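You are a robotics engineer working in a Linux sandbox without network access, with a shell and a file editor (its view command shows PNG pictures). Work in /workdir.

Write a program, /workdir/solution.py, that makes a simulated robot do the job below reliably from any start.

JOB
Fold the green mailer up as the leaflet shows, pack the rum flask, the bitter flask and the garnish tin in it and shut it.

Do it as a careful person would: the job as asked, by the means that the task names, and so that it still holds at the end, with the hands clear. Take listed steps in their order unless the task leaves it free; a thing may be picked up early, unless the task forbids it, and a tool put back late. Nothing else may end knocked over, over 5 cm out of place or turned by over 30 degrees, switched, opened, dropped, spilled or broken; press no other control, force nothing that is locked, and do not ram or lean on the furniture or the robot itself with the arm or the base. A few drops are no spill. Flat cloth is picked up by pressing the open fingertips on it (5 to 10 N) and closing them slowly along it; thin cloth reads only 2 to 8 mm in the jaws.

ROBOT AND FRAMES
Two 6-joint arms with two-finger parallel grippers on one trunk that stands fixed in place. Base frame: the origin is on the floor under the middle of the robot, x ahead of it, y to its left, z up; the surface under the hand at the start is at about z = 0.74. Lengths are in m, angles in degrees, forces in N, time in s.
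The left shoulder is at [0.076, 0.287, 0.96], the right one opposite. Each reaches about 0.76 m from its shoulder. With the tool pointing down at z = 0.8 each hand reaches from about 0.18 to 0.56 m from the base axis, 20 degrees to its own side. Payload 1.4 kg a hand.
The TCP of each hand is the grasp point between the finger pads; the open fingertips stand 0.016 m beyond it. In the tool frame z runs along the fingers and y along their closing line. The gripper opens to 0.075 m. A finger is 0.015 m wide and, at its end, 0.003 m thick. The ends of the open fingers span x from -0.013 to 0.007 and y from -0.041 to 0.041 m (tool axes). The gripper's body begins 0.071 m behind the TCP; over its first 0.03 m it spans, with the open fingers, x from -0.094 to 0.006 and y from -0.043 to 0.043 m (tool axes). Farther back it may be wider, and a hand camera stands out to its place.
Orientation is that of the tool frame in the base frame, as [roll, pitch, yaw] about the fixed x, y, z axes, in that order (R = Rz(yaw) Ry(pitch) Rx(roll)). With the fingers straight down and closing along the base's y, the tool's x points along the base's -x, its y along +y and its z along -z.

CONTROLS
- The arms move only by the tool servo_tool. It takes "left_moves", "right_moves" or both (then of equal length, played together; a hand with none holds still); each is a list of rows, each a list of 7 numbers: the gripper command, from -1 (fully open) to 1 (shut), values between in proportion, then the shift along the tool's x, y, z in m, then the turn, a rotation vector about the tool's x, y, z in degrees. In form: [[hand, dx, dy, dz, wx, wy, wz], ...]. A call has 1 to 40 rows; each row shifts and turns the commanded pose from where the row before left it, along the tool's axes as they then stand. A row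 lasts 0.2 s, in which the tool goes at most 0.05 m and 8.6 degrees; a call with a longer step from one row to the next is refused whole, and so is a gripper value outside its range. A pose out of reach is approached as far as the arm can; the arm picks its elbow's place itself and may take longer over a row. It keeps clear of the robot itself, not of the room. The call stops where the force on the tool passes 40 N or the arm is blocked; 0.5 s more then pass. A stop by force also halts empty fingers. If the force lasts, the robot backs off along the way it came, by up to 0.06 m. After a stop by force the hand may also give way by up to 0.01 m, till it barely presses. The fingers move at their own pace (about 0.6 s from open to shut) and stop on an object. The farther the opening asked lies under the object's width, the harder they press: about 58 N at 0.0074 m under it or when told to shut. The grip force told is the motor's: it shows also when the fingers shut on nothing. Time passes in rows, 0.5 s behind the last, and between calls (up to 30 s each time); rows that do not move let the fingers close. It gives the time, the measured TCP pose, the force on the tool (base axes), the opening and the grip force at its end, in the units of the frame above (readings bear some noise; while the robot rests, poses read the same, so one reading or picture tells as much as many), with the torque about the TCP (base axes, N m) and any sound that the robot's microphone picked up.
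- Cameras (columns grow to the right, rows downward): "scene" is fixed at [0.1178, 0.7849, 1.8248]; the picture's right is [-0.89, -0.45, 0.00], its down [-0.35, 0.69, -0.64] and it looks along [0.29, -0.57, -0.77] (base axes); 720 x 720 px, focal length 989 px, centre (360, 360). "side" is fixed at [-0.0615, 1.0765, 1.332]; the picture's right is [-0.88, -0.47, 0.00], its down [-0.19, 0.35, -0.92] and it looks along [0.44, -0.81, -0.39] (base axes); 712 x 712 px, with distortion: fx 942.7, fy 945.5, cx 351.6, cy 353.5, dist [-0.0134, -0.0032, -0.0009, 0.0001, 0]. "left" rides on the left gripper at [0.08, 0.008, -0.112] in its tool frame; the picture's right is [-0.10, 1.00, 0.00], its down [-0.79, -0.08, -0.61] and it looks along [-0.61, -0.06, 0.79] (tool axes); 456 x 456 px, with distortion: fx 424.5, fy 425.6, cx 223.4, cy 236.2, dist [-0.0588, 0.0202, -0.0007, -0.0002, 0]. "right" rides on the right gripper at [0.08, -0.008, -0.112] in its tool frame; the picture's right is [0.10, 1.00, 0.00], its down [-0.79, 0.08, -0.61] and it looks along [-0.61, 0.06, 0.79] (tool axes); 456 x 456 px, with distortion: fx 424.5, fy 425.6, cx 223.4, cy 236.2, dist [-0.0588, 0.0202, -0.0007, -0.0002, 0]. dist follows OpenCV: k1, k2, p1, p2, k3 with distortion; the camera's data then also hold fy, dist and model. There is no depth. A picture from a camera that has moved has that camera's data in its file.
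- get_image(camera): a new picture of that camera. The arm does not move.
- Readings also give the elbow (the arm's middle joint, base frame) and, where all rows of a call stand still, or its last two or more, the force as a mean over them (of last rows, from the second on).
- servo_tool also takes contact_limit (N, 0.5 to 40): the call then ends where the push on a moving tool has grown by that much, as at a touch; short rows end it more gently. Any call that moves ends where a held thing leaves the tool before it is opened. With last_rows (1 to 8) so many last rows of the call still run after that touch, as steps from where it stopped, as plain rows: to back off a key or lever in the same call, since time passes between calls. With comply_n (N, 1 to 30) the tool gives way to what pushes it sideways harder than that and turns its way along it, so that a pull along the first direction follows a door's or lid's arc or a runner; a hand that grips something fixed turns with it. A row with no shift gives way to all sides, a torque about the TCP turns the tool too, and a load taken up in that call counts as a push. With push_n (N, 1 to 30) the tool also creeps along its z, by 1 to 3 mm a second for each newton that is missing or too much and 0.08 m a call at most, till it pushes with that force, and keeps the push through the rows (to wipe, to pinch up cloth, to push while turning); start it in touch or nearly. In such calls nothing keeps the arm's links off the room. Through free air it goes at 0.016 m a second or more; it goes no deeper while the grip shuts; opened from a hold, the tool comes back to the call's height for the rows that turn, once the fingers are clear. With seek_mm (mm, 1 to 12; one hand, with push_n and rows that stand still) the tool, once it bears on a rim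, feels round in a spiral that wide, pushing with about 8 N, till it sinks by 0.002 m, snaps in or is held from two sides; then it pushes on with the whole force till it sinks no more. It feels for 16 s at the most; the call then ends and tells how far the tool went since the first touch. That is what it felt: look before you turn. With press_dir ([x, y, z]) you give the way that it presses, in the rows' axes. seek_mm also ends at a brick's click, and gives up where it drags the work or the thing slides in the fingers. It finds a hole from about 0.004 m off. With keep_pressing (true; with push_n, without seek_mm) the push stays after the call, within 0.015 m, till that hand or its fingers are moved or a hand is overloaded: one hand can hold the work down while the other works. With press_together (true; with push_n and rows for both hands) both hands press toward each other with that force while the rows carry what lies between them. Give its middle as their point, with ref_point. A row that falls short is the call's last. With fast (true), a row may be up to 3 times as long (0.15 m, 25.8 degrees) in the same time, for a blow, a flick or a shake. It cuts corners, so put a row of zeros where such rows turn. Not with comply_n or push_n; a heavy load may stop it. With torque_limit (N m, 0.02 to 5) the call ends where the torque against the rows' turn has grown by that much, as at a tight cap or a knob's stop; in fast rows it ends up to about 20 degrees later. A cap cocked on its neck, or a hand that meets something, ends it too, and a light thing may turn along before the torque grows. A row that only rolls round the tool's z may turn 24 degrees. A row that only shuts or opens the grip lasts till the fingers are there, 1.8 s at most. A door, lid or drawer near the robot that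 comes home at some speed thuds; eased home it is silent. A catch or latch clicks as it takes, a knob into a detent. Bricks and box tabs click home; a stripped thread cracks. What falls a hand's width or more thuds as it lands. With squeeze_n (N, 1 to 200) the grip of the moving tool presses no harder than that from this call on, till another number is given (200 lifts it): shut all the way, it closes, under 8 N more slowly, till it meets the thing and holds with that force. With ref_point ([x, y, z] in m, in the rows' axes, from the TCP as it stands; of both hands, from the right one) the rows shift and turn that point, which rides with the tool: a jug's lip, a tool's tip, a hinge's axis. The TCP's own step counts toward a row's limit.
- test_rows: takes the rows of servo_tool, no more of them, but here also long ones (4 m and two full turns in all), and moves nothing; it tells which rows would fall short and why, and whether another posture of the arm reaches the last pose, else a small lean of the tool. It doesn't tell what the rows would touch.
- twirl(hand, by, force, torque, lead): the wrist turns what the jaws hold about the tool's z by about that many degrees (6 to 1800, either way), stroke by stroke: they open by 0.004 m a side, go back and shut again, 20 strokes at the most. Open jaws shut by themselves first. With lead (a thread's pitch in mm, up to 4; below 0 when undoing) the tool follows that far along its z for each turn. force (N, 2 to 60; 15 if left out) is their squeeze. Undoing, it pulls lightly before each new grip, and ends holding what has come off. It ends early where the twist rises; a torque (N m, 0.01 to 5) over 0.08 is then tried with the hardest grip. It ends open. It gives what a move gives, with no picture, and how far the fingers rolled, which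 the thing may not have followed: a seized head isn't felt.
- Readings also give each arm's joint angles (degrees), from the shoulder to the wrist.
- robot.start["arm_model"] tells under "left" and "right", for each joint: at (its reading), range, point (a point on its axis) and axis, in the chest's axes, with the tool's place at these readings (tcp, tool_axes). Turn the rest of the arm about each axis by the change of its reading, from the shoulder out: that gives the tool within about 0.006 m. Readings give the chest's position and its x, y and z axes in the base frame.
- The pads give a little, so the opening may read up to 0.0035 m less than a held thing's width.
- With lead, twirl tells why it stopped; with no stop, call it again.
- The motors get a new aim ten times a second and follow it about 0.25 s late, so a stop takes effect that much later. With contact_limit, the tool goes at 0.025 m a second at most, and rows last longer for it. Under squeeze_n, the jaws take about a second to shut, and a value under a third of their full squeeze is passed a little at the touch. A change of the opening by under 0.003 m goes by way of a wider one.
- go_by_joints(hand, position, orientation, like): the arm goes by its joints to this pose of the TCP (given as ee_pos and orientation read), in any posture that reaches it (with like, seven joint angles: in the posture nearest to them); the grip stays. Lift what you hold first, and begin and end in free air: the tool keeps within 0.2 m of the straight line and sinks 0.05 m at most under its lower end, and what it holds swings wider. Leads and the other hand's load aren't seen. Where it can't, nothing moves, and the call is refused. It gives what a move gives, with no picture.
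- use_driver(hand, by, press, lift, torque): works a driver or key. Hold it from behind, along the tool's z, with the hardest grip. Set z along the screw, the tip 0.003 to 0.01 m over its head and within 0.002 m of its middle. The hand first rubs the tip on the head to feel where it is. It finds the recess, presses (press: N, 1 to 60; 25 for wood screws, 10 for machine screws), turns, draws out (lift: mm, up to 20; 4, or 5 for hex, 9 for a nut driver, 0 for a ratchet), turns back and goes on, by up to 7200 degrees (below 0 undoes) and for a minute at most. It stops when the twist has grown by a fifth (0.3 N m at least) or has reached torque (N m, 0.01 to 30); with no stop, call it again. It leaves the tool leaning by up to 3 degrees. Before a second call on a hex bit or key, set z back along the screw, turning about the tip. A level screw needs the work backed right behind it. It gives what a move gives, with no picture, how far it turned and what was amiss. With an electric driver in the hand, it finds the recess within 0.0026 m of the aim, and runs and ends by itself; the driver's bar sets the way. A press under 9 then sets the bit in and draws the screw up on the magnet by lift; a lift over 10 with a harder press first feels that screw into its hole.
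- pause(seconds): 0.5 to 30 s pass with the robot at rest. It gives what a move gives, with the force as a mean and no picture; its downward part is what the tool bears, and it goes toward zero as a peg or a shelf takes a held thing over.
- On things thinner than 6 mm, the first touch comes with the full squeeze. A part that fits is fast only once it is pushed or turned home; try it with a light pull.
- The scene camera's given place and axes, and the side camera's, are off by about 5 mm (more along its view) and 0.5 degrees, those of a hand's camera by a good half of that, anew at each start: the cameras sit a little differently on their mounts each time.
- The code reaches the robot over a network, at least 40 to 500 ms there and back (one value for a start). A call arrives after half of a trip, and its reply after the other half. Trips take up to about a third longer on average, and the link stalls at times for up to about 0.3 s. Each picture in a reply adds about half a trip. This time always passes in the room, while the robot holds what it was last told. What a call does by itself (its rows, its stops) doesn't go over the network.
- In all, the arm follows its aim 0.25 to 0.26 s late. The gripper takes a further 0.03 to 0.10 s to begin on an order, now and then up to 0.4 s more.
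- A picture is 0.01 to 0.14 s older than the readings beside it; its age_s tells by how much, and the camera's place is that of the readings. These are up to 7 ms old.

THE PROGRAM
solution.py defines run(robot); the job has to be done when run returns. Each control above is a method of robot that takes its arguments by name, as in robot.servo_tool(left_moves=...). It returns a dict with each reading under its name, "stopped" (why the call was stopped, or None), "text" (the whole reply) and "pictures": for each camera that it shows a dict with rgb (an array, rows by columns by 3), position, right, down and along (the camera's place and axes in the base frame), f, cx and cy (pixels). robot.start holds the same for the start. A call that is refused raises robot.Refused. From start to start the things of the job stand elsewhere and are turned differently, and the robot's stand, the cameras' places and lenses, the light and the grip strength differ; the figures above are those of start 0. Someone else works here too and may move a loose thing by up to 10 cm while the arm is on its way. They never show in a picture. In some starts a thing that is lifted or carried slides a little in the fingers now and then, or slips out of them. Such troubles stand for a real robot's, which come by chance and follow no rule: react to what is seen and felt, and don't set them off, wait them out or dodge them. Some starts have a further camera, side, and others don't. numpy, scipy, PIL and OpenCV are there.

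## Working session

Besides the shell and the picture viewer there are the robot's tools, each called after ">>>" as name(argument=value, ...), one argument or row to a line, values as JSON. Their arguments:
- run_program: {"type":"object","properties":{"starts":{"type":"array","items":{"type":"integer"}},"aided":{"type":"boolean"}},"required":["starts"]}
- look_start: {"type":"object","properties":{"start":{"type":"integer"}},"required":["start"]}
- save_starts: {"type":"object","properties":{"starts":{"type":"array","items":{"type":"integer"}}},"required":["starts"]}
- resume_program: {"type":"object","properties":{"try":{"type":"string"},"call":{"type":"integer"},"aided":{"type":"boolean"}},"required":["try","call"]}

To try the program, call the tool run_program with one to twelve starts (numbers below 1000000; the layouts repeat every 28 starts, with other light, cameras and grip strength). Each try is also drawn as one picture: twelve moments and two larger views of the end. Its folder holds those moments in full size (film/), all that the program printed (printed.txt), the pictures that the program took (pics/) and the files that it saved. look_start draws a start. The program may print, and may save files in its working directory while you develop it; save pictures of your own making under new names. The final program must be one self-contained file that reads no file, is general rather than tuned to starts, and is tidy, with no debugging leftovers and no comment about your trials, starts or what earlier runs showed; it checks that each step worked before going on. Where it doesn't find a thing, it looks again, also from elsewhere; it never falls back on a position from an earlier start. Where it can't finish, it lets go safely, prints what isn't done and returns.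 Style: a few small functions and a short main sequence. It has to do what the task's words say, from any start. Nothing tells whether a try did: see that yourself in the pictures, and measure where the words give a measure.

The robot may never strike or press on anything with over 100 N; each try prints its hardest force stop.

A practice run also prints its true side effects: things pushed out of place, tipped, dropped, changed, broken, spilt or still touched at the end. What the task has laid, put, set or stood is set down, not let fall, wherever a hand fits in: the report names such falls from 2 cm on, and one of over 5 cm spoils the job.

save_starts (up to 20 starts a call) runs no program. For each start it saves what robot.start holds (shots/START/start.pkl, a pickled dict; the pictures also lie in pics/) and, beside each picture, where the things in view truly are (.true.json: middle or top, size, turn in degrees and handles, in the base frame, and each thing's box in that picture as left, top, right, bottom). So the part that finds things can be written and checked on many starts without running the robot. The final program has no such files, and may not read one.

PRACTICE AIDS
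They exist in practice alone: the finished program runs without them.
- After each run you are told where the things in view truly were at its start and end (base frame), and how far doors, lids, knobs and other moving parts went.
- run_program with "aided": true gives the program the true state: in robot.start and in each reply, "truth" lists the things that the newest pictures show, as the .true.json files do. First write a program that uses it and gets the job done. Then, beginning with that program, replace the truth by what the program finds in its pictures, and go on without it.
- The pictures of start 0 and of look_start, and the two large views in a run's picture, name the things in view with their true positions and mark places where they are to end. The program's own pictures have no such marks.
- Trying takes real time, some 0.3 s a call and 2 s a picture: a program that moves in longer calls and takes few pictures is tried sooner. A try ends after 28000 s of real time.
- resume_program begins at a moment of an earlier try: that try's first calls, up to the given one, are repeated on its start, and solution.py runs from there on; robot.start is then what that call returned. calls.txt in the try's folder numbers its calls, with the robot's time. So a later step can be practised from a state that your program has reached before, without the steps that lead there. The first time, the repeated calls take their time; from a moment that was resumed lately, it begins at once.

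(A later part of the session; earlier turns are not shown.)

```bash
cd /workdir; cat dev/eyes.py dev/model.py dev/aid.py dev/pack.py
```

```text
from goods import *

FLAT = dict.fromkeys(PANELS, 0.0)
WIDE, NARROW = (40, 40, 30, 20, 12, 8, 5, 3, 3, 3), (16, 12, 8, 5, 3, 3)
ROOM = {"left": ((0.16, -0.14, 0.795), (0.62, 0.58, 2)), "right": ((0.16, -0.39, 0.795), (0.62, 0.31, 2))}
PARKS = {"left": [(bearing, 0.27, 20) for bearing in (45, 60, 75, 90)], "right": [(7, 0.24, 30)]}
JOINT_PLAY = np.array([0.08, 0.07, 0.05, 0.15, 0.15, 0.15])
ARM_ERRORS = [0.8, 0.6, 0.6, 3, 3, 3] + [0.3, 0.3, 0.3, 3, 3, 3] + [15, 6, 4]


class Bench(Arms):
    """The arms, their cameras, and what is known of the mailer: its place B and its fold angles."""

    def __init__(self, robot):
        super().__init__(robot)
        pictures = robot.start["pictures"]
        self.told_mount = {h: inv(self.reading(h)) @ camera_pose(pictures[h]) for h in SIDE}
        self.mount, self.scene = dict(self.told_mount), camera_pose(pictures["scene"])
        self.lens = {h: make_view(pictures[h], self.mount[h], hand_parts(np.eye(4), 75), None) for h in SIDE}
        self.lens["scene"] = make_view(pictures["scene"], self.scene, [], None)
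        self.B, self.folds = frame((0.45, 0.1, TABLE)), dict(FLAT)
        self.hold, self.goods, self.eyes, self.packed, self.doubted = None, {}, {}, [], np.zeros(3)

    def travel(self, hand, goal, **options):
        """Goes through free air to the goal by the joints, without dipping, and in a bow where the mailer is in the way."""
        ends = [self.from_aim(hand, T) for T in (self.aim[hand], self.to_aim(hand, goal.pose))]
        a, b = [joints(hand, inv(self.root[hand]) @ T) for T in ends]
        shares = np.linspace(0, 1, 2 + int(abs(b - a).max() / 5))[1:-1]
        poses = [self.root[hand] @ forward(hand, a + (b - a) * t) for t in shares]
        floors = np.interp(shares, (0, 1), [lowest(T) for T in ends])
        outline, width = rims(self.B, self.folds)[0][::3], min(self.grip[hand], goal.width)

        def way(bow):
            return [Spot(frame(Z * max(0, floor - lowest(T)) + np.multiply(bow, np.sin(np.pi * t))) @ T, width)
                    for T, floor, t in zip(poses, floors, shares)]

        def risk(bow):
            return 300 * norm(bow) + sum(max(0, 25 - clearance(s.pose, outline), 12 - 3 * room(hand, s)) ** 2 for s in way(bow))
        bow = min(product((0, -0.03, -0.06, -0.1), (0,), (0, 0.04, 0.08)), key=risk)
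        self.go(hand, *way(bow), goal, step=48, turn=8.4, **options)

    def view(self, camera, noise):
        picture = self.robot.get_image(camera=camera)["pictures"][camera]
        hands, pose = {h: self.pose(h) for h in SIDE}, self.scene
        if camera in SIDE:
            hands[camera] = self.from_aim(camera, camera_pose(picture) @ inv(self.told_mount[camera]))
            pose = hands[camera] @ self.mount[camera]
        return make_view(picture, pose, [p for h in SIDE for p in arm_parts(h, hands[h], self.width(h))], noise)

    def sees(self, hand, T, outline):
        """How many points of the mailer's silhouette the hand's camera would see from pose T."""
        return in_sight(self.lens[hand]._replace(pose=T @ self.mount[hand]), outline)

    def look(self, *loose):
        """Measures anew where the mailer lies and how far the folds named stand up."""
        outline = rims(self.B, self.folds)[0]
        if self.folds["back"] > 15:
            loose = sorted({*loose, "back", "lid"})
        views = [self.view("scene", (0.1, 1.5))] + [self.view(h, (0.5, 2) if self.spot[h].load.any() else (0.2, 1))
                                                    for h in SIDE if self.sees(h, self.pose(h), outline) > 25]
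        slack = {"place": 8, "yaw": 3, **{name: 12 if name in loose else 1.5 for name in self.folds if name != "base"}}
        seen = fit(views, self.B, self.folds, slack, NARROW)
        if seen.share < 0.6:
            tries = [fit(views, B, self.folds, slack, WIDE) for B in (self.B, search(views[0], self.B, self.folds, 180))]
            seen = max(seen, *tries, key=lambda f: cover(views, f.B, f.folds))
        for name in loose:
            others = [{**seen.folds, name: a} for a in range(-45, 130, 12)]
            folds = max(others, key=lambda f: cover(views, seen.B, f) - abs(f[name] - seen.folds[name]) / 100)
            if cover(views, seen.B, folds) > cover(views, seen.B, seen.folds) + 4:
                seen = fit(views, seen.B, folds, slack, NARROW)
        self.seen = seen  #D
        if seen.share < 0.4:
            raise Bump("the mailer is not clearly in view")
        self.B = seen.B
        self.folds.update({name: seen.folds[name] for name in loose})


def park(A, *hands):
    """Takes these hands aside, to where their cameras and the scene camera together see most of the mailer."""
    def aside(hand, bearing, radius, lean):
        place = (0.06, 0.3 * SIDE[hand], 0.94) + radius * rot(Z, bearing) @ X
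        x, y, _ = apply(A.B, 0.04 * Y) - place
        heading = np.clip(np.degrees(np.arctan2(y, x)), bearing - 112, bearing + 112)
        return eased(hand, frame(place, rot(Z, heading) @ attitude(-lean, 0, 180)), 4)
    outline = rims(A.B, A.folds)[0]
    for hand in hands:
        T = max((aside(hand, *numbers) for numbers in PARKS[hand]),
                key=lambda T: A.sees(hand, T, outline) + 1.3 * in_sight(masked(A.lens["scene"], arm_parts(hand, T, 75)), outline))
        if norm(gap(T, A.spot[hand].pose)) > 8:
            A.travel(hand, Spot(T, 75))


def viewpoints(A, hand, B, count=12):
    """Poses in postures as unlike as can be, from which that hand's camera sees much of the blank's outline."""
    away = unit([*(B[:2, 3] - (0.06, 0.3 * SIDE[hand])), 0])
    outline, poses = rims(B, FLAT)[0], []
    for *angles, height, short in product(range(-45, 46, 15), range(-40, 31, 14), range(-190, 11, 50), (0.1, 0.2), (0, 0.12)):
        R = rot(Z, np.degrees(np.arctan2(-away[0], away[1]))) @ attitude(*angles)
        sight, eye = R @ (-0.5, 0, 0.87), R @ (0.08, 0, -0.112)
        T = frame(apply(B, 0.05 * Y) - short * away - eye + sight * (height + eye[2]) / sight[2], R)
        if sight[2] < -0.6 and margin(hand, T) > 6 and joints(hand, T)[2] > 42:
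            corners, (low, high) = np.vstack(hand_parts(T, 75)), ROOM[hand]
            if ((low < corners) & (corners < high)).all() and A.sees(hand, T, outline) > 110:
                poses.append(T)
    qs = np.array([joints(hand, T) for T in poses]).reshape(-1, 6)
    apart, chosen = norm((qs[:, None] - qs) * (2, 2, 2, 1, 1, 0.5), axis=2), [0][:len(poses)]
    while len(chosen) < min(count, len(poses)):
        chosen.append(apart[chosen].min(0).argmax())
    return [poses[i] for i in sorted(chosen, key=lambda i: qs[i, 5])]


def find_blank(A):
    """Finds the flat blank in the scene picture, clearing the view with the left arm if need be."""
    for bearing in (None, 90, -50):
        if bearing:
            A.travel("left", Spot(frame((0.06, 0.3, 0.97), rot(Z, bearing)) @ frame(0.27 * X, attitude(0, 0, 180)), 75))
        view = A.view("scene", (0.5, 5))
        seen = fit([view], search(view, A.B, FLAT, 180), FLAT, {"place": 30, "yaw": 5}, WIDE)
        if seen.share > 0.85 and seen.count > 200:
            A.B = seen.B
            return seen
    raise Trouble("the flat mailer is not in view")


def survey(A, hand, B):
    """Looks at the blank from many sides; gives the joint readings, where the camera truly was, and the weights."""
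    shots = []
    for T in viewpoints(A, hand, B):
        A.travel(hand, Spot(T, 75), settle=3)
        view = A.view(hand, (9, 30))
        seen = fit([view], B, FLAT, {"place": 0.01, "yaw": 0.01}, WIDE)
        q, eye = joints(hand, view.pose @ inv(A.mount[hand])), seen.poses[0]
        if seen.share > 0.85 and seen.count > 60:
            J = jacobian(hand, q, eye[:3, 3]) * JOINT_PLAY
            J = np.vstack([eye[:3, :3].T @ J[3:], eye[:3, :3].T @ np.radians(J[:3]) * 1000])
            weights = np.linalg.cholesky(inv(inv(seen.information) / 4 + J @ J.T)).T
            shots.append((hand, q, inv(B) @ eye, weights))
    park(A, hand)
    return shots


def adjust(A, B, shots):
    """Fits the blank's place, the trunk's lean and each arm's joint offsets, camera mount and root to the shots."""
    def errors(x):
        A.B = B @ nudge(np.r_[0, 0, x[:3], 0])
        trunk = frame(0.96 * Z) @ nudge(np.r_[x[3], x[4] - 0.83, 0, 0, 0, 0]) @ frame(-0.96 * Z)
        for h, y in zip(SIDE, x[5:].reshape(2, 15)):
            A.offsets[h], A.mount[h], A.root[h] = y[:6], A.told_mount[h] @ nudge(y[6:12]), trunk @ frame(y[12:] / 1000)
        misses = [weights @ gap(A.B @ eye, A.root[h] @ forward(h, q + A.offsets[h]) @ A.mount[h]) for h, q, eye, weights in shots]
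        return np.r_[np.ravel(misses), x / np.r_[1, 25, 25, 0.3, 0.3, ARM_ERRORS, ARM_ERRORS]]
    x = least_squares(errors, least_squares(errors, np.zeros(35), max_nfev=8).x, loss="soft_l1", f_scale=2, max_nfev=8).x
    print('adjust', x[:5].round(1), x[5:20].round(1), x[20:].round(1), 'rms', errors(x).std().round(2))  #D
    return np.median(abs(errors(x)))


def calibrate(A):
    """Measures the arms' and the cameras' errors against the flat blank, which must lie still meanwhile."""
    A.take_stock(*SIDE)
    start = A.pose("right")
    A.go("right", Spot(frame(Y * max(0, -0.35 - start[1, 3])) @ start, 75), step=48)
    park(A, "right")
    for _ in range(3):
        before = find_blank(A)
        shots = [survey(A, h, before.B) for h in SIDE]
        view = A.view("scene", (0.02, 0.2))._replace(pose=before.poses[0])
        after = fit([view], before.B, FLAT, {"place": 30, "yaw": 5}, WIDE)
        print('moved', gap(before.B, after.B).round(1), round(after.share, 2), after.count, [len(s) for s in shots])  #D
        if after.share > 0.8 and norm(gap(before.B, after.B) * (4, 4, 4, 1, 1, 1)) < 4 and min(map(len, shots)) >= 5:
            if adjust(A, before.B, sum(shots, [])) < 1.5:
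                A.scene = A.B @ inv(before.B) @ before.poses[0]
                return True
    raise Trouble("the cameras could not be matched with the arms")
import numpy as np
from kin import *
TABLE, CARD = 0.74, 2.8


def make_panels():
    """name: (parent, point on the crease, outward direction, outline), in mm on the flat blank."""
    both = lambda half: half + [(-x, y) for x, y in half[::-1]]
    panels = {"base": (None, None, None, both([(98.2, -56.5), (98.2, 56.5)])),
              "front": ("base", (0, -56.5), -Y, both([(3, -109), (8, -112), (11, -119.4), (95, -119.4), (95, -56.5)])),
              "back": ("base", (0, 56.5), Y, both([(95, 56.5), (95, 119.5)])),
              "lid": ("back", (0, 119.5), Y, both([(87.2, 119.5), (87.2, 229.2)])),
              "flap": ("lid", (0, 229.2), Y,
                       both([(82.6, 229.2), (82.6, 265), (80, 274), (76.5, 279.4), (70.5, 283.6), (62, 285.8)]))}
    ear = [(95, 59.3), (147.8, 62.5), (147.8, 101.8), (123, 115.7), (95, 117.3)]
    wing = [(87.2, 122), (100.5, 125.1), (110.5, 130.9), (120.5, 139.6), (130.5, 151.6), (141.4, 168.5),
            (141.4, 203.8), (87.2, 222.8)]
    strip = lambda a, b, c, d: [(a, -c), (b, -d), (b, d), (a, c)]
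    for s, side in ((-1, "left "), (1, "right ")):
        for name, parent, x, outline in (("front ear", "front", 95, [(a, -b) for a, b in ear]),
                                         ("back ear", "back", 95, ear), ("wing", "lid", 87.2, wing),
                                         ("outer", "base", 98.2, strip(98.2, 161.3, 57.7, 57.7)),
                                         ("top", side + "outer", 161.3, strip(161.3, 168, 53.9, 53.9)),
                                         ("inner", side + "top", 168, strip(168, 229.6, 53.8, 50.8))):
            panels[side + name] = (parent, (s * x, 0), s * X, [(s * a, b) for a, b in outline])
    return panels


PANELS = make_panels()


def panel_frames(folds):
    """For each panel, the motion (mm) from its place on the flat blank to its place at these fold angles."""
    frames = {"base": frame((0, 0, CARD / 2))}
    for name, (parent, point, out, _) in PANELS.items():
        if parent:
            R, p = rot(np.cross(out, Z), folds.get(name, 0.0)), np.array([*point, 0])
            frames[name] = frames[parent] @ frame(p - R @ p, R)
    return frames
from eyes import *
import eyes,goods,pickle,os,glob,sys
import warnings;warnings.simplefilter('ignore')
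np.set_printoptions(suppress=True,linewidth=200)
NAMES={'front':'front wall','back':'back wall','lid':'lid','flap':'tuck flap'}
for s in('left ','right '): NAMES.update({s+'front ear':s+'front ear',s+'back ear':s+'back ear',s+'wing':s+'lid wing',s+'outer':s+'outer wall',s+'top':s+'wall top',s+'inner':s+'inner wall'})
def dry(r): return type(r).__name__=='Dry'
def things(truth): return {t['name']:t for t in truth or []}
def true_folds(truth):
    t=things(truth); return {k:t['green mailer '+v]['now'] for k,v in NAMES.items() if 'green mailer '+v in t}
def true_box(truth,full=False):
    t=things(truth);f=true_folds(truth);F=panel_frames(f);P=[];Q=[];
    if len([n for n in f if PANELS[n][0]=='base'])+('green mailer' in t)<2: return None
    if 'green mailer' in t: P.append([0,0,1.4]);Q.append(t['green mailer']['centre'])
    for n in f:
        par,pt,out,poly=PANELS[n];p=par
        while p!='base' and p in f: p=PANELS[p][0]
        if p!='base': continue
        poly=np.array(poly);P.append(apply(F[n],[*(poly.min(0)+poly.max(0))/2,0]));Q.append(t['green mailer '+NAMES[n]]['centre'])
    full=full and len(P)>3 and np.linalg.svd(P-np.mean(P,0))[1][1]>25
    P=np.array(P)/1000;Q=np.array(Q);p,q=P-P.mean(0),Q-Q.mean(0)
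    if full:
        R=Rotation.align_vectors(q,p)[0].as_matrix();return frame(Q.mean(0)-R@P.mean(0),R)
    R=rot(Z,np.degrees(np.arctan2((p[:,0]*q[:,1]-p[:,1]*q[:,0]).sum(),(p[:,:2]*q[:,:2]).sum())))
    return frame([*(Q.mean(0)-R@P.mean(0))[:2],TABLE],R)
def short(n): return n.replace('left ','l').replace('right ','r').replace(' ear','E').replace('front','fr').replace('back','bk')
def nums(v,k=0): return ' '.join(('%.*f'%(k,x)).replace('-0','0') if round(x,k)==0 else '%.*f'%(k,x) for x in v)
def truth_of(A): return getattr(A.robot,'truth',None)
def log(*a):
    with open('log.txt','a') as g: print(*a,file=g)
def where():
    f,o=sys._getframe(),[]
    while f:
        if os.path.basename(f.f_code.co_filename) in('hold.py','fold.py','pack.py','solution.py','exp.py','main.py') and f.f_code.co_name not in('run','persist','confirm','<lambda>','go'): o.append('%s:%d'%(f.f_code.co_name,f.f_lineno))
        f=f.f_back
    return '' if not o else '<'.join(o[:2]) if o[0].split(':')[0] in('hover','pin','unpin','reach_behind_lid') else o[0]
def states(f):
    out=[]
    with open(f,'rb') as g:
        try:
            while True: out.append(pickle.load(g))
        except EOFError: return out
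def recall(run,call,start='*'):
    return [v for v in states(glob.glob('/workdir/runs/%03d_start%s/state.pkl'%(run,start))[0]) if v['calls']<=call][-1]|{'calls':call}
class Logged:
    def __init__(s,robot): s.r=robot;s.start=robot.start;s.Refused=robot.Refused;s.truth=robot.start.get('truth');s.told={};s.fresh={}
    def __getattr__(s,n):
        def f(**k):
            A=s.A
            with open('state.pkl','ab') as g: pickle.dump({k:v for k,v in A.__dict__.items() if k not in('robot','last','lens','seen')}|{'truth':s.truth,'next':n,'where':where(),'last':{k:v for k,v in A.last.items() if k not in('pictures','truth')}},g)
            r=getattr(s.r,n)(**k);A.calls+=1
            if n!='get_image': s.fresh={}
            s.fresh.update(things(r.get('truth')));s.truth=list(s.fresh.values())
            if n=='servo_tool' and hasattr(A,'W'): A.last=r;s.rep([h for h in SIDE if h+'_moves' in k],r)
            return r
        return f
    def rep(s,hands,r):
        A=s.A;B=A.B;T=true_box(s.truth,True);o=['#%d'%A.calls,where()]
        for h in hands: o.append('%s[%s]e[%s]F[%s]w%.1f'%(h[0],nums(A.tip(h,B)),nums(A.tip(h,B)-apply(inv(B)@A.spot[h].pose,TIP)*1000),nums(B[:3,:3].T@r[h+'_wrist_force']),A.width(h)))
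        for n,v in true_folds(s.truth).items():
            if abs(v-s.told.get(n,0))>1.5: s.told[n]=v;o.append('%s=%.0f'%(short(n),v))
        if T is not None:
            D=gap(B,A.W@T)
            if abs(D[3:]).max()>2.5 or abs(D[:3]).max()>1.5: o.append('box[%s|%s]'%(nums(D[3:]),nums(D[:3])))
        o+=[l[:170].upper() for l in r['text'].split('\n') if 'heard' in l or 'short by' in l]+[r['stopped'] or '']
        log(*o)
def watch(A,fix):
    plain=Bench.look
    def look(A,*loose):
        want=dict(A.folds);plain(A,*loose);tr=truth_of(A);T=true_box(tr);f=true_folds(tr);S=A.seen
        o=['  look',where(),'v%d n%d sh%.2f'%(len(S.poses),S.count,S.share)]
        if T is not None:
            D=gap(A.W@T,A.B)[[3,4,2]];o.append('err[%s]'%nums(D,1))
            if fix and(abs(D)>(4,4,2)).any(): A.B=A.W@T;o.append('FIXB')
        for n in want:
            if n in loose or n in('back','lid') and want['back']>15 or abs(f.get(n,want[n])-want[n])>4:
                o.append('%s%s:%.0f>%.0f(%.0f)/%s'%('' if n in loose or n in('back','lid') else '!',short(n),want[n],S.folds[n],S.spread.get(n,0),'%.0f'%f[n] if n in f else '?'))
                if fix and n in f and abs(f[n]-A.folds[n])>6: A.folds[n]=f[n];o.append('FIX')
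        log(*o)
    Bench.look=look
def setup(robot,resume=None,fix=False):
    if dry(robot): return robot.arms()
    L=Logged(robot);A=Bench.__new__(Bench);eyes.print=goods.print=log
    if resume:
        t=robot.start.get('clock') or robot.start['taken'];p=robot.start['left_ee_pos']
        st=min((v|{'file':f} for f in glob.glob('/workdir/runs/%03d_start*/state.pkl'%resume) for v in states(f)[::-1] if v['next']!='servo_tool'),key=lambda v:abs(v['last']['clock']-t)*.0001+norm(np.subtract(v['last']['left_ee_pos'],p))+norm(np.subtract(v['last']['right_ee_pos'],robot.start['right_ee_pos'])))
        ff=st.pop('file');A.__dict__.update(st);A.robot=L;A.last=robot.start;log('resume at',st['calls'],st['where'])
        import viz;P=viz.start(0)['pictures'];A.lens={h:make_view(P[h],A.mount[h],hand_parts(np.eye(4),75),None) for h in SIDE};L.A=A
        P=viz.start(int(ff[ff.index('start')+5:].split('/')[0])%28)['pictures'];A.lens['scene']=make_view(P['scene'],A.scene,[],None)
    else:
        A.__init__(L);A.calls=0;L.A=A;calibrate(A);T=true_box(truth_of(A));A.W=np.eye(4) if T is None else A.B@inv(T);log('world',gap(np.eye(4),A.W).round(1),A.last['clock'])
        A.jaws('left',75,0)
    watch(A,fix);return A

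def drive(robot,resume=None,fix=False,stop=99,stage=None,before=None,skip=()):
    import main,pack,hold
    main.print=lambda *a:(print(*a),log(*a))
    A=setup(robot,resume,fix)
    if not resume: A.stage=1
    if stage is not None: A.stage=stage
    if before: before(A)
    try:
        while A.stage<min(stop,len(main.JOBS)):
            if A.stage in skip: A.stage+=1;continue
            A.last=A.robot.pause(seconds=.5);log('== stage',A.stage,main.JOBS[A.stage][0],'call',A.calls,'t %.0f'%A.last['clock'])
            main.persist(A,*main.JOBS[A.stage]);A.stage+=1
    except Trouble as e: main.print('TROUBLE',A.stage,e)
    A.last=A.robot.pause(seconds=.5);log('== end',A.stage,'call',A.calls);return A

def layout(robot):
    import viz
    t=things(robot.start.get('truth'));p=np.array(robot.start['right_ee_pos'])
    return min(range(28),key=lambda i:sum(norm(np.subtract(v['centre'],t[n]['centre'])) if n in t else .01 for n,v in viz.truth(i).items() if n in('green mailer',*GOODS)))
from fold import *

SHOULDER = np.array([0.06, -0.3, 0])


def grip_on(F, tip, width=0, tilt=0):
    """The right hand astride a good that lies along y of frame F, rolled by tilt and raised to make up for it."""
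    tip = np.add(tip, Z * width / 2 * np.sin(np.radians(abs(tilt))))
    return hand_at(F @ about(tip, Y, tilt), tip, (0, -36, -90), width)


def best_grasp(name, I):
    """From which end and with which tilt the good at I is best taken; None where it is out of reach."""
    options = [(middle(name, I) @ frame(R=rot(Z, turn)), tilt) for turn in (0, 180) for tilt in (0, -6, 6, -12, 12)]
    rooms = [room("right", grip_on(F, (0, 4, 4), 64, tilt), grip_on(F, (0, 4, 25), 64, tilt)) for F, tilt in options]
    best = max(range(len(options)), key=lambda i: min(6, rooms[i]) - abs(options[i][1]) / 20)
    return options[best] if rooms[best] > 1 else None


def locate(A, names):
    """Finds these goods in the scene picture or, failing that, with the right hand's camera from a few places."""
    missing = list(names)
    for place in (None, (0.3, -0.05), (0.3, -0.3), (0.42, -0.05), (0.42, -0.3), (0.2, -0.3)):
        if place:
            A.travel("right", Spot(frame((*place, 0.97), rot(Z, -100) @ attitude(0, 15, -90)), 75), settle=2)
        for view in [A.view("scene", None)] + [A.view("right", None)] * bool(place):
            for name in list(missing):
                I = spot_good(view, GOODS[name], (0.55, -0.15, BOARD), 0.38)
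                if I is not None:
                    A.goods[name], A.eyes[name] = I, view.pose[:3, 3]
                    missing.remove(name)
        if not missing:
            return True
    raise Trouble("the %s is not in view" % missing[0])


def sunk(I, eye):
    """Where a good sighted from eye as if on the board would be if it lay on the table."""
    ray = I[:3, 3] + 0.02 * Z - eye
    return frame(ray * (TABLE - BOARD) / ray[2]) @ I


def look_closely(A, name):
    """The good's place as the right hand's camera sees it, on the floor at which that agrees with the first sight.

    Glare can hide a good from that camera; the first sight then counts once it has been the same twice."""
    view, first = A.view("right", None), A.goods[name]
    I = spot_good(view, GOODS[name], first[:3, 3], 0.05, 0.5)
    if I is not None:
        I, first = min((I, first), (sunk(I, view.pose[:3, 3]), sunk(first, A.eyes[name])), key=lambda pair: norm(gap(*pair)[3:]))
        if norm(gap(first, I)[3:]) < 20:
            return I
    sight, A.doubted = A.doubted, A.goods[name][:3, 3]
    if norm(sight - A.doubted) > 0.006:
        raise Bump("the %s may have moved" % name)
    return A.goods[name]


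def pull(A, name):
    """Hooks the fingers behind a good that lies too far to be grasped and draws it nearer; a very far one by its end."""
    I, good = middle(name, A.goods[name]), GOODS[name]
    F = max((I @ frame(R=rot(Z, turn)) for turn in (90, -90)), key=lambda F: F[:3, 1] @ (I[:3, 3] - SHOULDER))
    G = frame(I[:3, 3], rot(Z, -np.degrees(np.arctan2(*(I[:3, 3] - SHOULDER)[:2]))))
    far = 25 + next((d for d in range(10, 160, 10) if best_grasp(name, frame(-F[:3, 1] * d / 1000) @ A.goods[name])), 60)
    end = (35 * F[:3, 0] @ I[:3, 1], 6) if good.cap else (-35 * np.sign(F[:3, 0] @ G[:3, 1]), good.width / 2)
    for x, face in ((0, good.width / 2), end):
        hook = lambda y, z, lean, camera: hand_at(frame(apply(F, (x / 1000, (face + y) / 1000, 0)), G[:3, :3]), Z * z, (0, -lean, camera))
        angles = max(product(range(30, 71, 3), (0, -180)), key=lambda a: min(3, room("right", hook(20, 7, *a))) - a[0] / 50)
        if angles[0] <= 45:
            break
    A.travel("right", hook(8, 55, *angles))
    A.go("right", hook(20, 35, *angles), hook(20, 7, *angles), step=12, settle=4)
    A.go("right", hook(-far, 7, *angles), step=8, settle=1)
    A.go("right", hook(12 - far, 10, *angles), hook(12 - far, 80, *angles), step=20)


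def fetch(A, name):
    """Picks the good up, and gives the tilt at which it is held."""
    width, (F, tilt) = GOODS[name].width, best_grasp(name, A.goods[name])
    A.travel("right", backed(grip_on(F, (0, 4, 20), 75, tilt), 70), settle=6)
    F, tilt = best_grasp(name, look_closely(A, name)) or (F, tilt)
    A.travel("right", grip_on(F, (0, -10, 35), width + 22, tilt), settle=1)
    A.go("right", grip_on(F, (0, 4, 4), width + 22, tilt), step=10, settle=1)
    A.go("right", closed(grip_on(F, (0, 4, 4), width, tilt)), settle=6, squeeze_n=40)
    A.go("right", grip_on(F, (0, 0, 30), 0, tilt), grip_on(F, (0, -20, 60), 0, tilt), step=20)
    if abs(A.width("right") + 1 - width) > 4:
        raise Bump("the %s is not in the hand" % name)


def stow(A, name):
    """Sets the held good down in the box, from left to right, clear of where the wings and the flap will hang."""
    width, side = GOODS[name].width, len(A.packed) - 1
    x = side * (74 - width / 2) if side else GOODS[A.packed[0]].width - 61 + width / 2
    wide = 1 + 0.11 * (side > 0)
    over = lambda share, y, z, opening=0: closed(grip_on(A.B, (x * share, y, z), width, -15 * side * min(share, 1) ** 2), opening)
    A.travel("right", grip_on(A.B, (200, -20, 95)))
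    A.go("right", over(0.5, 0, 95), over(0.85, 5, 55), over(wide, 7, 25), step=25, settle=1)
    A.go("right", over(wide, 7, 12), over(1, 7, 9), over(1, 7, 4 + CARD), step=6, settle=1)
    if abs(A.width("right") + 1 - width) > 4:
        raise Bump("the %s has slipped from the hand" % name)
    A.jaws("right", width + 4)
    A.packed.append(name)
    del A.goods[name]
    A.go("right", over(0.9, 5, 40, width + 4), over(0.5, -5, 95, width + 7), grip_on(A.B, (200, -20, 100), width + 7))


def pack(A):
    """Packs the goods in their order, but leaves any that lie too far for a grasp till the way to them is clear."""
    release(A)
    bring(A, LAST_PLACE)
    park(A, *SIDE)
    for _ in range(8):
        left = [name for name in GOODS if name not in A.packed]
        if not left:
            return True
        locate(A, left)
        within = [name for name in left if best_grasp(name, A.goods[name])]
        if within:
            confirm(A)
            fetch(A, within[0])
            stow(A, within[0])
        else:
            pull(A, min(left, key=lambda name: norm(A.goods[name][:3, 3] - SHOULDER)))
        park(A, "right")
    return False
```

```bash
cd /workdir; for s in 151 152 158 141; do echo "=== $s"; sed -n '/== stage 18/,$p' runs/076_start$s/log.txt | cut -c1-190 | head -34; done
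```

```text
=== 151
== stage 18 shut the lid call 515 t 919
  look shut:319 v3 n731 sh0.86 err[0.7 -0.1 0.2] bk:83>83(1)/85 lid:4>4(1)/1 flap:52>52(1)/51 !lbkE:95>95(1)/90
#519 tuck:301 l[-91 61 237]e[-1 -1 -1]F[-3 -2 -3]w57.7 
#520 tuck:302 l[-1 62 214]e[-1 1 0]F[5 3 3]w57.5 flap=54 
#521 tuck:304 l[-1 20 182]e[-1 5 -1]F[0 0 2]w57.5 bk=90 lid=12 flap=73 
#522 tuck:304 l[-2 0 153]e[-2 4 -1]F[-3 -2 1]w57.9 lid=22 flap=81 
#523 tuck:304 l[-2 -9 128]e[-2 4 -1]F[-2 -3 4]w57.8 lid=34 flap=89 
#524 tuck:304 l[-3 -11 117]e[-3 -2 -1]F[1 -1 7]w58.2 lid=43 
#525 tuck:304 l[-5 -2 109]e[-5 -1 1]F[5 -2 11]w57.9 lid=47 flap=99 box[-2 7 1|0 0 0] 
#526 tuck:304 l[-5 -6 102]e[-5 -4 1]F[2 -3 10]w57.9 lid=54 flap=96 lwing=88 box[-2 7 1|0 0 0] 
#527 tuck:304 l[-5 -9 96]e[-5 -7 0]F[2 -4 9]w57.9 lid=60 box[-2 7 1|0 0 0] 
#528 tuck:304 l[-5 -3 87]e[-5 0 -2]F[0 -1 5]w58.5 lid=67 flap=92 box[-3 19 1|0 1 0] 
#529 tuck:304 l[-3 -8 79]e[-3 2 -3]F[2 1 1]w57.8 lid=75 flap=72 box[-1 23 1|1 0 1] 
#530 tuck:304 l[-2 -14 73]e[-2 3 -2]F[-3 -2 1]w57.7 lid=78 flap=68 box[-1 23 1|1 0 0] 
#531 tuck:304 l[-2 -17 69]e[-2 3 -2]F[3 1 1]w57.7 lid=80 flap=65 box[-2 24 1|1 0 0] 
#532 tuck:310 l[-1 -23 76]e[-1 -1 -4]F[-2 -1 2]w69.5 lid=81 flap=54 box[-1 25 1|1 0 0] 
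#533 tuck:311 l[-1 -25 69]e[-1 1 -3]F[0 2 9]w69.6 lid=85 flap=42 box[-2 25 1|1 0 0] 
#534 tuck:313 l[-1 -60 92]e[-1 4 -1]F[2 3 0]w69.6 lid=74 box[-1 15 -1|0 0 0] 
#535 shut:325 l[-1 -65 68]e[-1 2 2]F[0 0 13]w72.3 lid=87 flap=27 box[-1 15 -1|0 0 0] 
#537 shut:328 l[-1 -66 125]e[-1 2 -2]F[-1 1 -3]w72.4 lid=56 flap=41 box[-1 15 0|0 0 0] 
#538 shut:329 l[-352 45 184]e[-1 -1 -1]F[-1 2 1]w74.9 box[-1 15 0|0 0 -1] 
  look shut:330 v3 n723 sh0.95 err[1.2 -0.7 -0.2] fr:99>90(1)/? bk:90>91(0)/91 lid:88>57(1)/56 flap:90>42(1)/41 !lbkE:95>95(1)/90
  look shut:319 v3 n732 sh0.94 err[1.1 -0.4 -0.1] bk:91>91(0)/91 lid:57>57(1)/56 flap:42>42(1)/41 !lbkE:95>95(1)/90
#545 tuck:301 l[-90 -79 157]e[0 0 0]F[-2 -1 -2]w58.0 
#546 tuck:302 l[-1 -54 125]e[-1 -1 -1]F[1 -1 2]w58.0 
#547 tuck:304 l[1 0 124]e[1 8 -4]F[0 -1 0]w58.0 flap=44 
#548 tuck:304 l[1 -1 111]e[1 11 -6]F[3 2 1]w58.0 lid=60 
#549 tuck:304 l[1 3 101]e[1 14 -6]F[-1 -1 1]w58.0 lid=64 
#550 tuck:304 l[2 -1 95]e[2 16 -7]F[3 2 0]w58.0 lid=70 
#551 tuck:304 l[2 -5 90]e[2 16 -6]F[2 3 0]w58.0 lid=74 
#552 tuck:304 l[2 -11 84]e[2 13 -5]F[3 3 0]w58.0 lid=80 
#553 tuck:304 l[2 -16 79]e[2 10 -2]F[3 3 3]w58.0 lid=85 
#554 tuck:304 l[1 -17 79]e[1 9 3]F[2 1 10]w57.8 flap=29 
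#555 tuck:304 l[0 -17 78]e[0 10 7]F[0 0 16]w57.6 fr=86 lid=88 flap=4 
=== 152
== stage 18 shut the lid call 510 t 929
  look shut:319 v3 n794 sh0.95 err[0.3 0.3 0.6] bk:88>88(1)/88 lid:1>1(1)/1 flap:49>49(1)/49 !lbkE:94>94(1)/90
#514 tuck:301 l[-91 56 237]e[-1 -3 -1]F[-3 -2 -1]w57.8 
#515 tuck:302 l[-1 57 214]e[-1 -1 0]F[-1 -1 -1]w57.8 
#516 tuck:304 l[0 19 184]e[0 4 2]F[-2 -1 2]w57.7 bk=91 lid=12 flap=68 
#517 tuck:304 l[-1 -1 154]e[-1 3 1]F[0 -1 2]w57.8 lid=24 flap=77 
#518 tuck:304 l[-1 -10 131]e[-1 1 2]F[0 -3 6]w58.2 lid=33 flap=85 
#519 tuck:304 l[-2 -12 120]e[-2 -5 3]F[1 -2 6]w58.2 lid=41 flap=88 
#520 tuck:304 l[-3 -4 112]e[-3 -6 4]F[0 -7 10]w58.4 lid=46 flap=92 box[0 7 1|0 0 0] 
#521 tuck:304 l[-4 -6 104]e[-4 -9 3]F[3 -2 10]w58.5 lid=57 flap=88 box[0 8 3|-2 0 1] 
#522 tuck:304 l[-4 3 95]e[-4 1 -1]F[1 -1 4]w58.6 lid=63 flap=85 box[-1 26 1|0 -1 0] 
#523 tuck:304 l[-3 -5 87]e[-3 3 -2]F[2 0 0]w58.0 lid=71 flap=67 lwing=89 box[-1 26 1|1 0 0] 
#524 tuck:304 l[-2 -11 80]e[-2 3 -1]F[3 2 1]w57.6 lid=76 flap=63 box[-1 26 1|0 0 0] 
#525 tuck:304 l[-2 -16 74]e[-2 2 -1]F[3 1 1]w57.6 lid=78 flap=60 box[-1 26 1|1 0 0] 
#526 tuck:304 l[-1 -19 70]e[-1 1 0]F[2 1 1]w57.6 lid=80 box[-1 27 -1|0 0 0] 
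#527 tuck:310 l[0 -25 77]e[0 -3 -2]F[-2 -1 2]w71.9 flap=51 box[-1 27 -1|0 0 0] 
#528 tuck:311 l[0 -27 71]e[0 -1 -2]F[-1 2 6]w72.0 lid=85 flap=43 box[-1 27 -1|0 0 0] 
#529 tuck:313 l[0 -61 94]e[0 4 1]F[2 2 -1]w71.9 lid=73 box[0 16 -1|0 0 -2] 
#530 shut:325 l[-1 -66 70]e[-1 2 3]F[1 -1 11]w71.8 lid=86 flap=30 box[0 16 -1|0 0 -2] 
#532 shut:328 l[-1 -67 126]e[-1 0 -1]F[-2 0 -1]w71.8 lid=56 flap=41 box[0 16 -1|0 0 -2] 
#533 shut:329 l[-352 34 186]e[-1 -1 2]F[-2 3 1]w74.9 box[-1 16 0|0 0 -2] 
  look shut:330 v3 n787 sh0.95 err[0.7 -0.3 0.0] fr:90>89(1)/? bk:90>91(0)/91 lid:88>56(1)/56 flap:90>41(1)/41 !lbkE:94>94(2)/90
  look shut:319 v3 n788 sh0.95 err[0.7 -0.2 0.0] bk:91>91(0)/91 lid:56>56(1)/56 flap:41>41(1)/41 !lbkE:94>94(2)/90
#540 tuck:301 l[-90 -78 161]e[0 -1 0]F[1 0 1]w57.9 
#541 tuck:302 l[-1 -55 131]e[-1 -3 2]F[0 0 1]w57.9 
#542 tuck:304 l[0 -2 125]e[0 6 -4]F[-3 -1 0]w57.9 
#543 tuck:304 l[1 -1 113]e[1 8 -4]F[3 4 0]w57.9 lid=58 
#544 tuck:304 l[1 3 103]e[1 12 -5]F[-2 -3 0]w57.9 lid=63 
#545 tuck:304 l[2 -1 96]e[2 13 -6]F[3 3 1]w57.9 lid=69 
#546 tuck:304 l[2 -5 91]e[2 14 -5]F[2 3 1]w57.9 lid=74 
#547 tuck:304 l[2 -10 86]e[2 13 -3]F[2 3 0]w58.0 lid=79 
#548 tuck:304 l[2 -16 80]e[2 9 -2]F[5 5 0]w58.0 lid=85 
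#549 tuck:304 l[1 -18 80]e[1 8 4]F[3 1 9]w57.4 flap=32 
#550 tuck:304 l[0 -18 79]e[0 8 8]F[1 -1 16]w57.5 fr=87 lid=88 flap=6 
=== 158
== stage 18 shut the lid call 582 t 1085
  look shut:319 v3 n711 sh0.95 err[0.7 -0.4 0.2] bk:87>87(1)/? lid:2>2(1)/1 flap:50>49(2)/50 !ltop:84>84(1)/93
#586 tuck:301 l[-90 57 237]e[0 0 -1]F[2 3 0]w57.3 
#587 tuck:302 l[1 57 213]e[1 0 -1]F[7 4 3]w57.6 flap=52 
#588 tuck:304 l[1 21 183]e[1 6 0]F[2 2 3]w57.6 bk=91 lid=12 flap=71 
#589 tuck:304 l[0 -1 154]e[0 4 0]F[-3 -2 2]w57.7 lid=25 flap=77 
#590 tuck:304 l[-1 -12 129]e[-1 0 1]F[0 -1 6]w57.8 lid=36 flap=82 
#591 tuck:304 l[-1 -11 119]e[-1 -5 2]F[0 -4 5]w58.0 lid=42 flap=88 
#592 tuck:304 l[-3 0 110]e[-3 -3 2]F[-1 -6 8]w57.9 lid=45 flap=107 box[-2 6 1|0 0 0] 
#593 tuck:304 l[-3 -3 104]e[-3 -3 3]F[2 -2 13]w57.9 lid=50 box[-2 6 1|0 0 0] 
#594 tuck:304 l[-3 -6 98]e[-3 -4 2]F[1 -4 10]w57.8 lid=55 flap=109 box[-2 6 1|0 1 0] 
#595 tuck:304 l[-3 -8 90]e[-3 -3 1]F[2 -3 9]w57.9 lid=63 box[-2 7 2|-1 0 0] 
#596 tuck:304 l[-3 -6 80]e[-3 3 -1]F[3 0 3]w57.9 lid=70 box[-3 14 1|0 1 -1] 
#597 tuck:304 l[-2 -13 74]e[-2 4 -1]F[-3 -1 2]w57.6 fr=86 lid=75 flap=99 box[-2 15 1|1 0 -1] 
#598 tuck:304 l[-2 -15 72]e[-2 7 2]F[3 1 6]w57.4 fr=84 box[-2 15 1|1 0 -1] 
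#599 tuck:310 l[0 -21 76]e[0 1 -3]F[-2 -2 4]w69.2 lid=78 flap=97 box[0 8 1|0 1 -2] 
#600 tuck:311 l[1 -23 68]e[1 2 -5]F[-1 2 5]w69.3 lid=88 flap=91 box[0 8 1|1 1 -2] 
#601 tuck:313 l[0 -64 92]e[0 0 -2]F[2 2 0]w72.3 box[0 8 -1|0 0 -1] 
#602 shut:325 l[0 -69 65]e[0 -1 -2]F[0 0 3]w72.3 lid=91 flap=88 box[0 8 -1|0 0 -1] 
#604 shut:328 l[-1 -67 126]e[-1 0 -1]F[0 0 -1]w72.3 box[0 8 0|0 0 -1] 
#605 shut:329 l[-362 43 186]e[-1 0 2]F[-1 2 0]w75.0 box[0 8 0|0 0 -2] 
  look shut:330 v3 n768 sh0.92 err[0.9 -0.9 -0.1] fr:89>88(1)/? bk:90>90(1)/91 lid:88>88(1)/91 flap:90>90(12)/? !ltop:84>84(1)/92
== end 19 call 609
=== 141
== stage 18 shut the lid call 505 t 1117
  look shut:319 v3 n656 sh0.93 err[1.0 2.1 -0.2] bk:86>86(1)/? lid:3>3(1)/? flap:49>48(1)/? !lbkE:98>98(1)/90 !lwing:102>102(1)/90 !router:94>92(1)/90
#509 tuck:301 l[-91 57 239]e[-1 -1 1]F[-4 -3 -3]w57.9 
#510 tuck:302 l[-1 56 215]e[-1 -1 0]F[4 4 2]w57.9 flap=50 
#511 tuck:304 l[0 18 184]e[0 3 2]F[1 2 3]w57.9 bk=90 lid=12 flap=71 
#512 tuck:304 l[-1 -2 155]e[-1 1 2]F[-4 -3 3]w57.9 lid=24 flap=79 
#513 tuck:304 l[-1 -12 131]e[-1 -2 3]F[-2 -3 4]w58.1 lid=33 flap=88 
#514 tuck:304 l[-2 -9 119]e[-2 -5 2]F[-1 -3 5]w58.2 lid=37 flap=103 
#515 tuck:304 l[-3 1 107]e[-3 -2 0]F[-2 -5 4]w58.2 flap=125 
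#516 tuck:304 l[-3 0 102]e[-3 0 1]F[4 1 7]w58.5 lid=41 flap=127 
#517 tuck:304 l[-3 -4 96]e[-3 2 1]F[1 -1 7]w58.5 lid=47 
#518 tuck:304 l[-3 -7 90]e[-3 3 1]F[3 0 7]w58.5 lid=53 
#519 tuck:304 l[-2 -10 82]e[-2 5 1]F[0 -1 4]w58.5 lid=61 
#520 tuck:304 l[-1 -14 77]e[-1 6 1]F[2 2 3]w58.5 lid=66 
#521 tuck:304 l[-1 -17 72]e[-1 6 1]F[1 2 3]w58.6 lid=70 flap=123 
#522 tuck:310 l[-1 -21 80]e[-1 1 0]F[-2 -1 6]w70.2 flap=103 
#523 tuck:311 l[0 -25 72]e[0 1 -1]F[-2 0 9]w70.0 fr=88 lid=81 flap=97 
#524 tuck:313 l[-1 -65 93]e[-1 -1 -1]F[2 2 0]w69.5 
#525 shut:325 l[0 -70 65]e[0 -3 -1]F[-2 0 4]w69.5 lid=91 flap=88 
#527 shut:328 l[-1 -70 126]e[-1 -2 -1]F[0 1 -1]w69.5 
#528 shut:329 l[-474 -37 184]e[-1 -2 -1]F[0 0 -1]w74.6 
  look shut:330 v3 n680 sh0.96 err[1.1 1.7 -0.1] fr:88>90(1)/? bk:90>91(0)/? lid:88>88(5)/? flap:90>90(12)/? !lbkE:98>98(1)/90 !router:94>93(1)/90
== end 19 call 532
```

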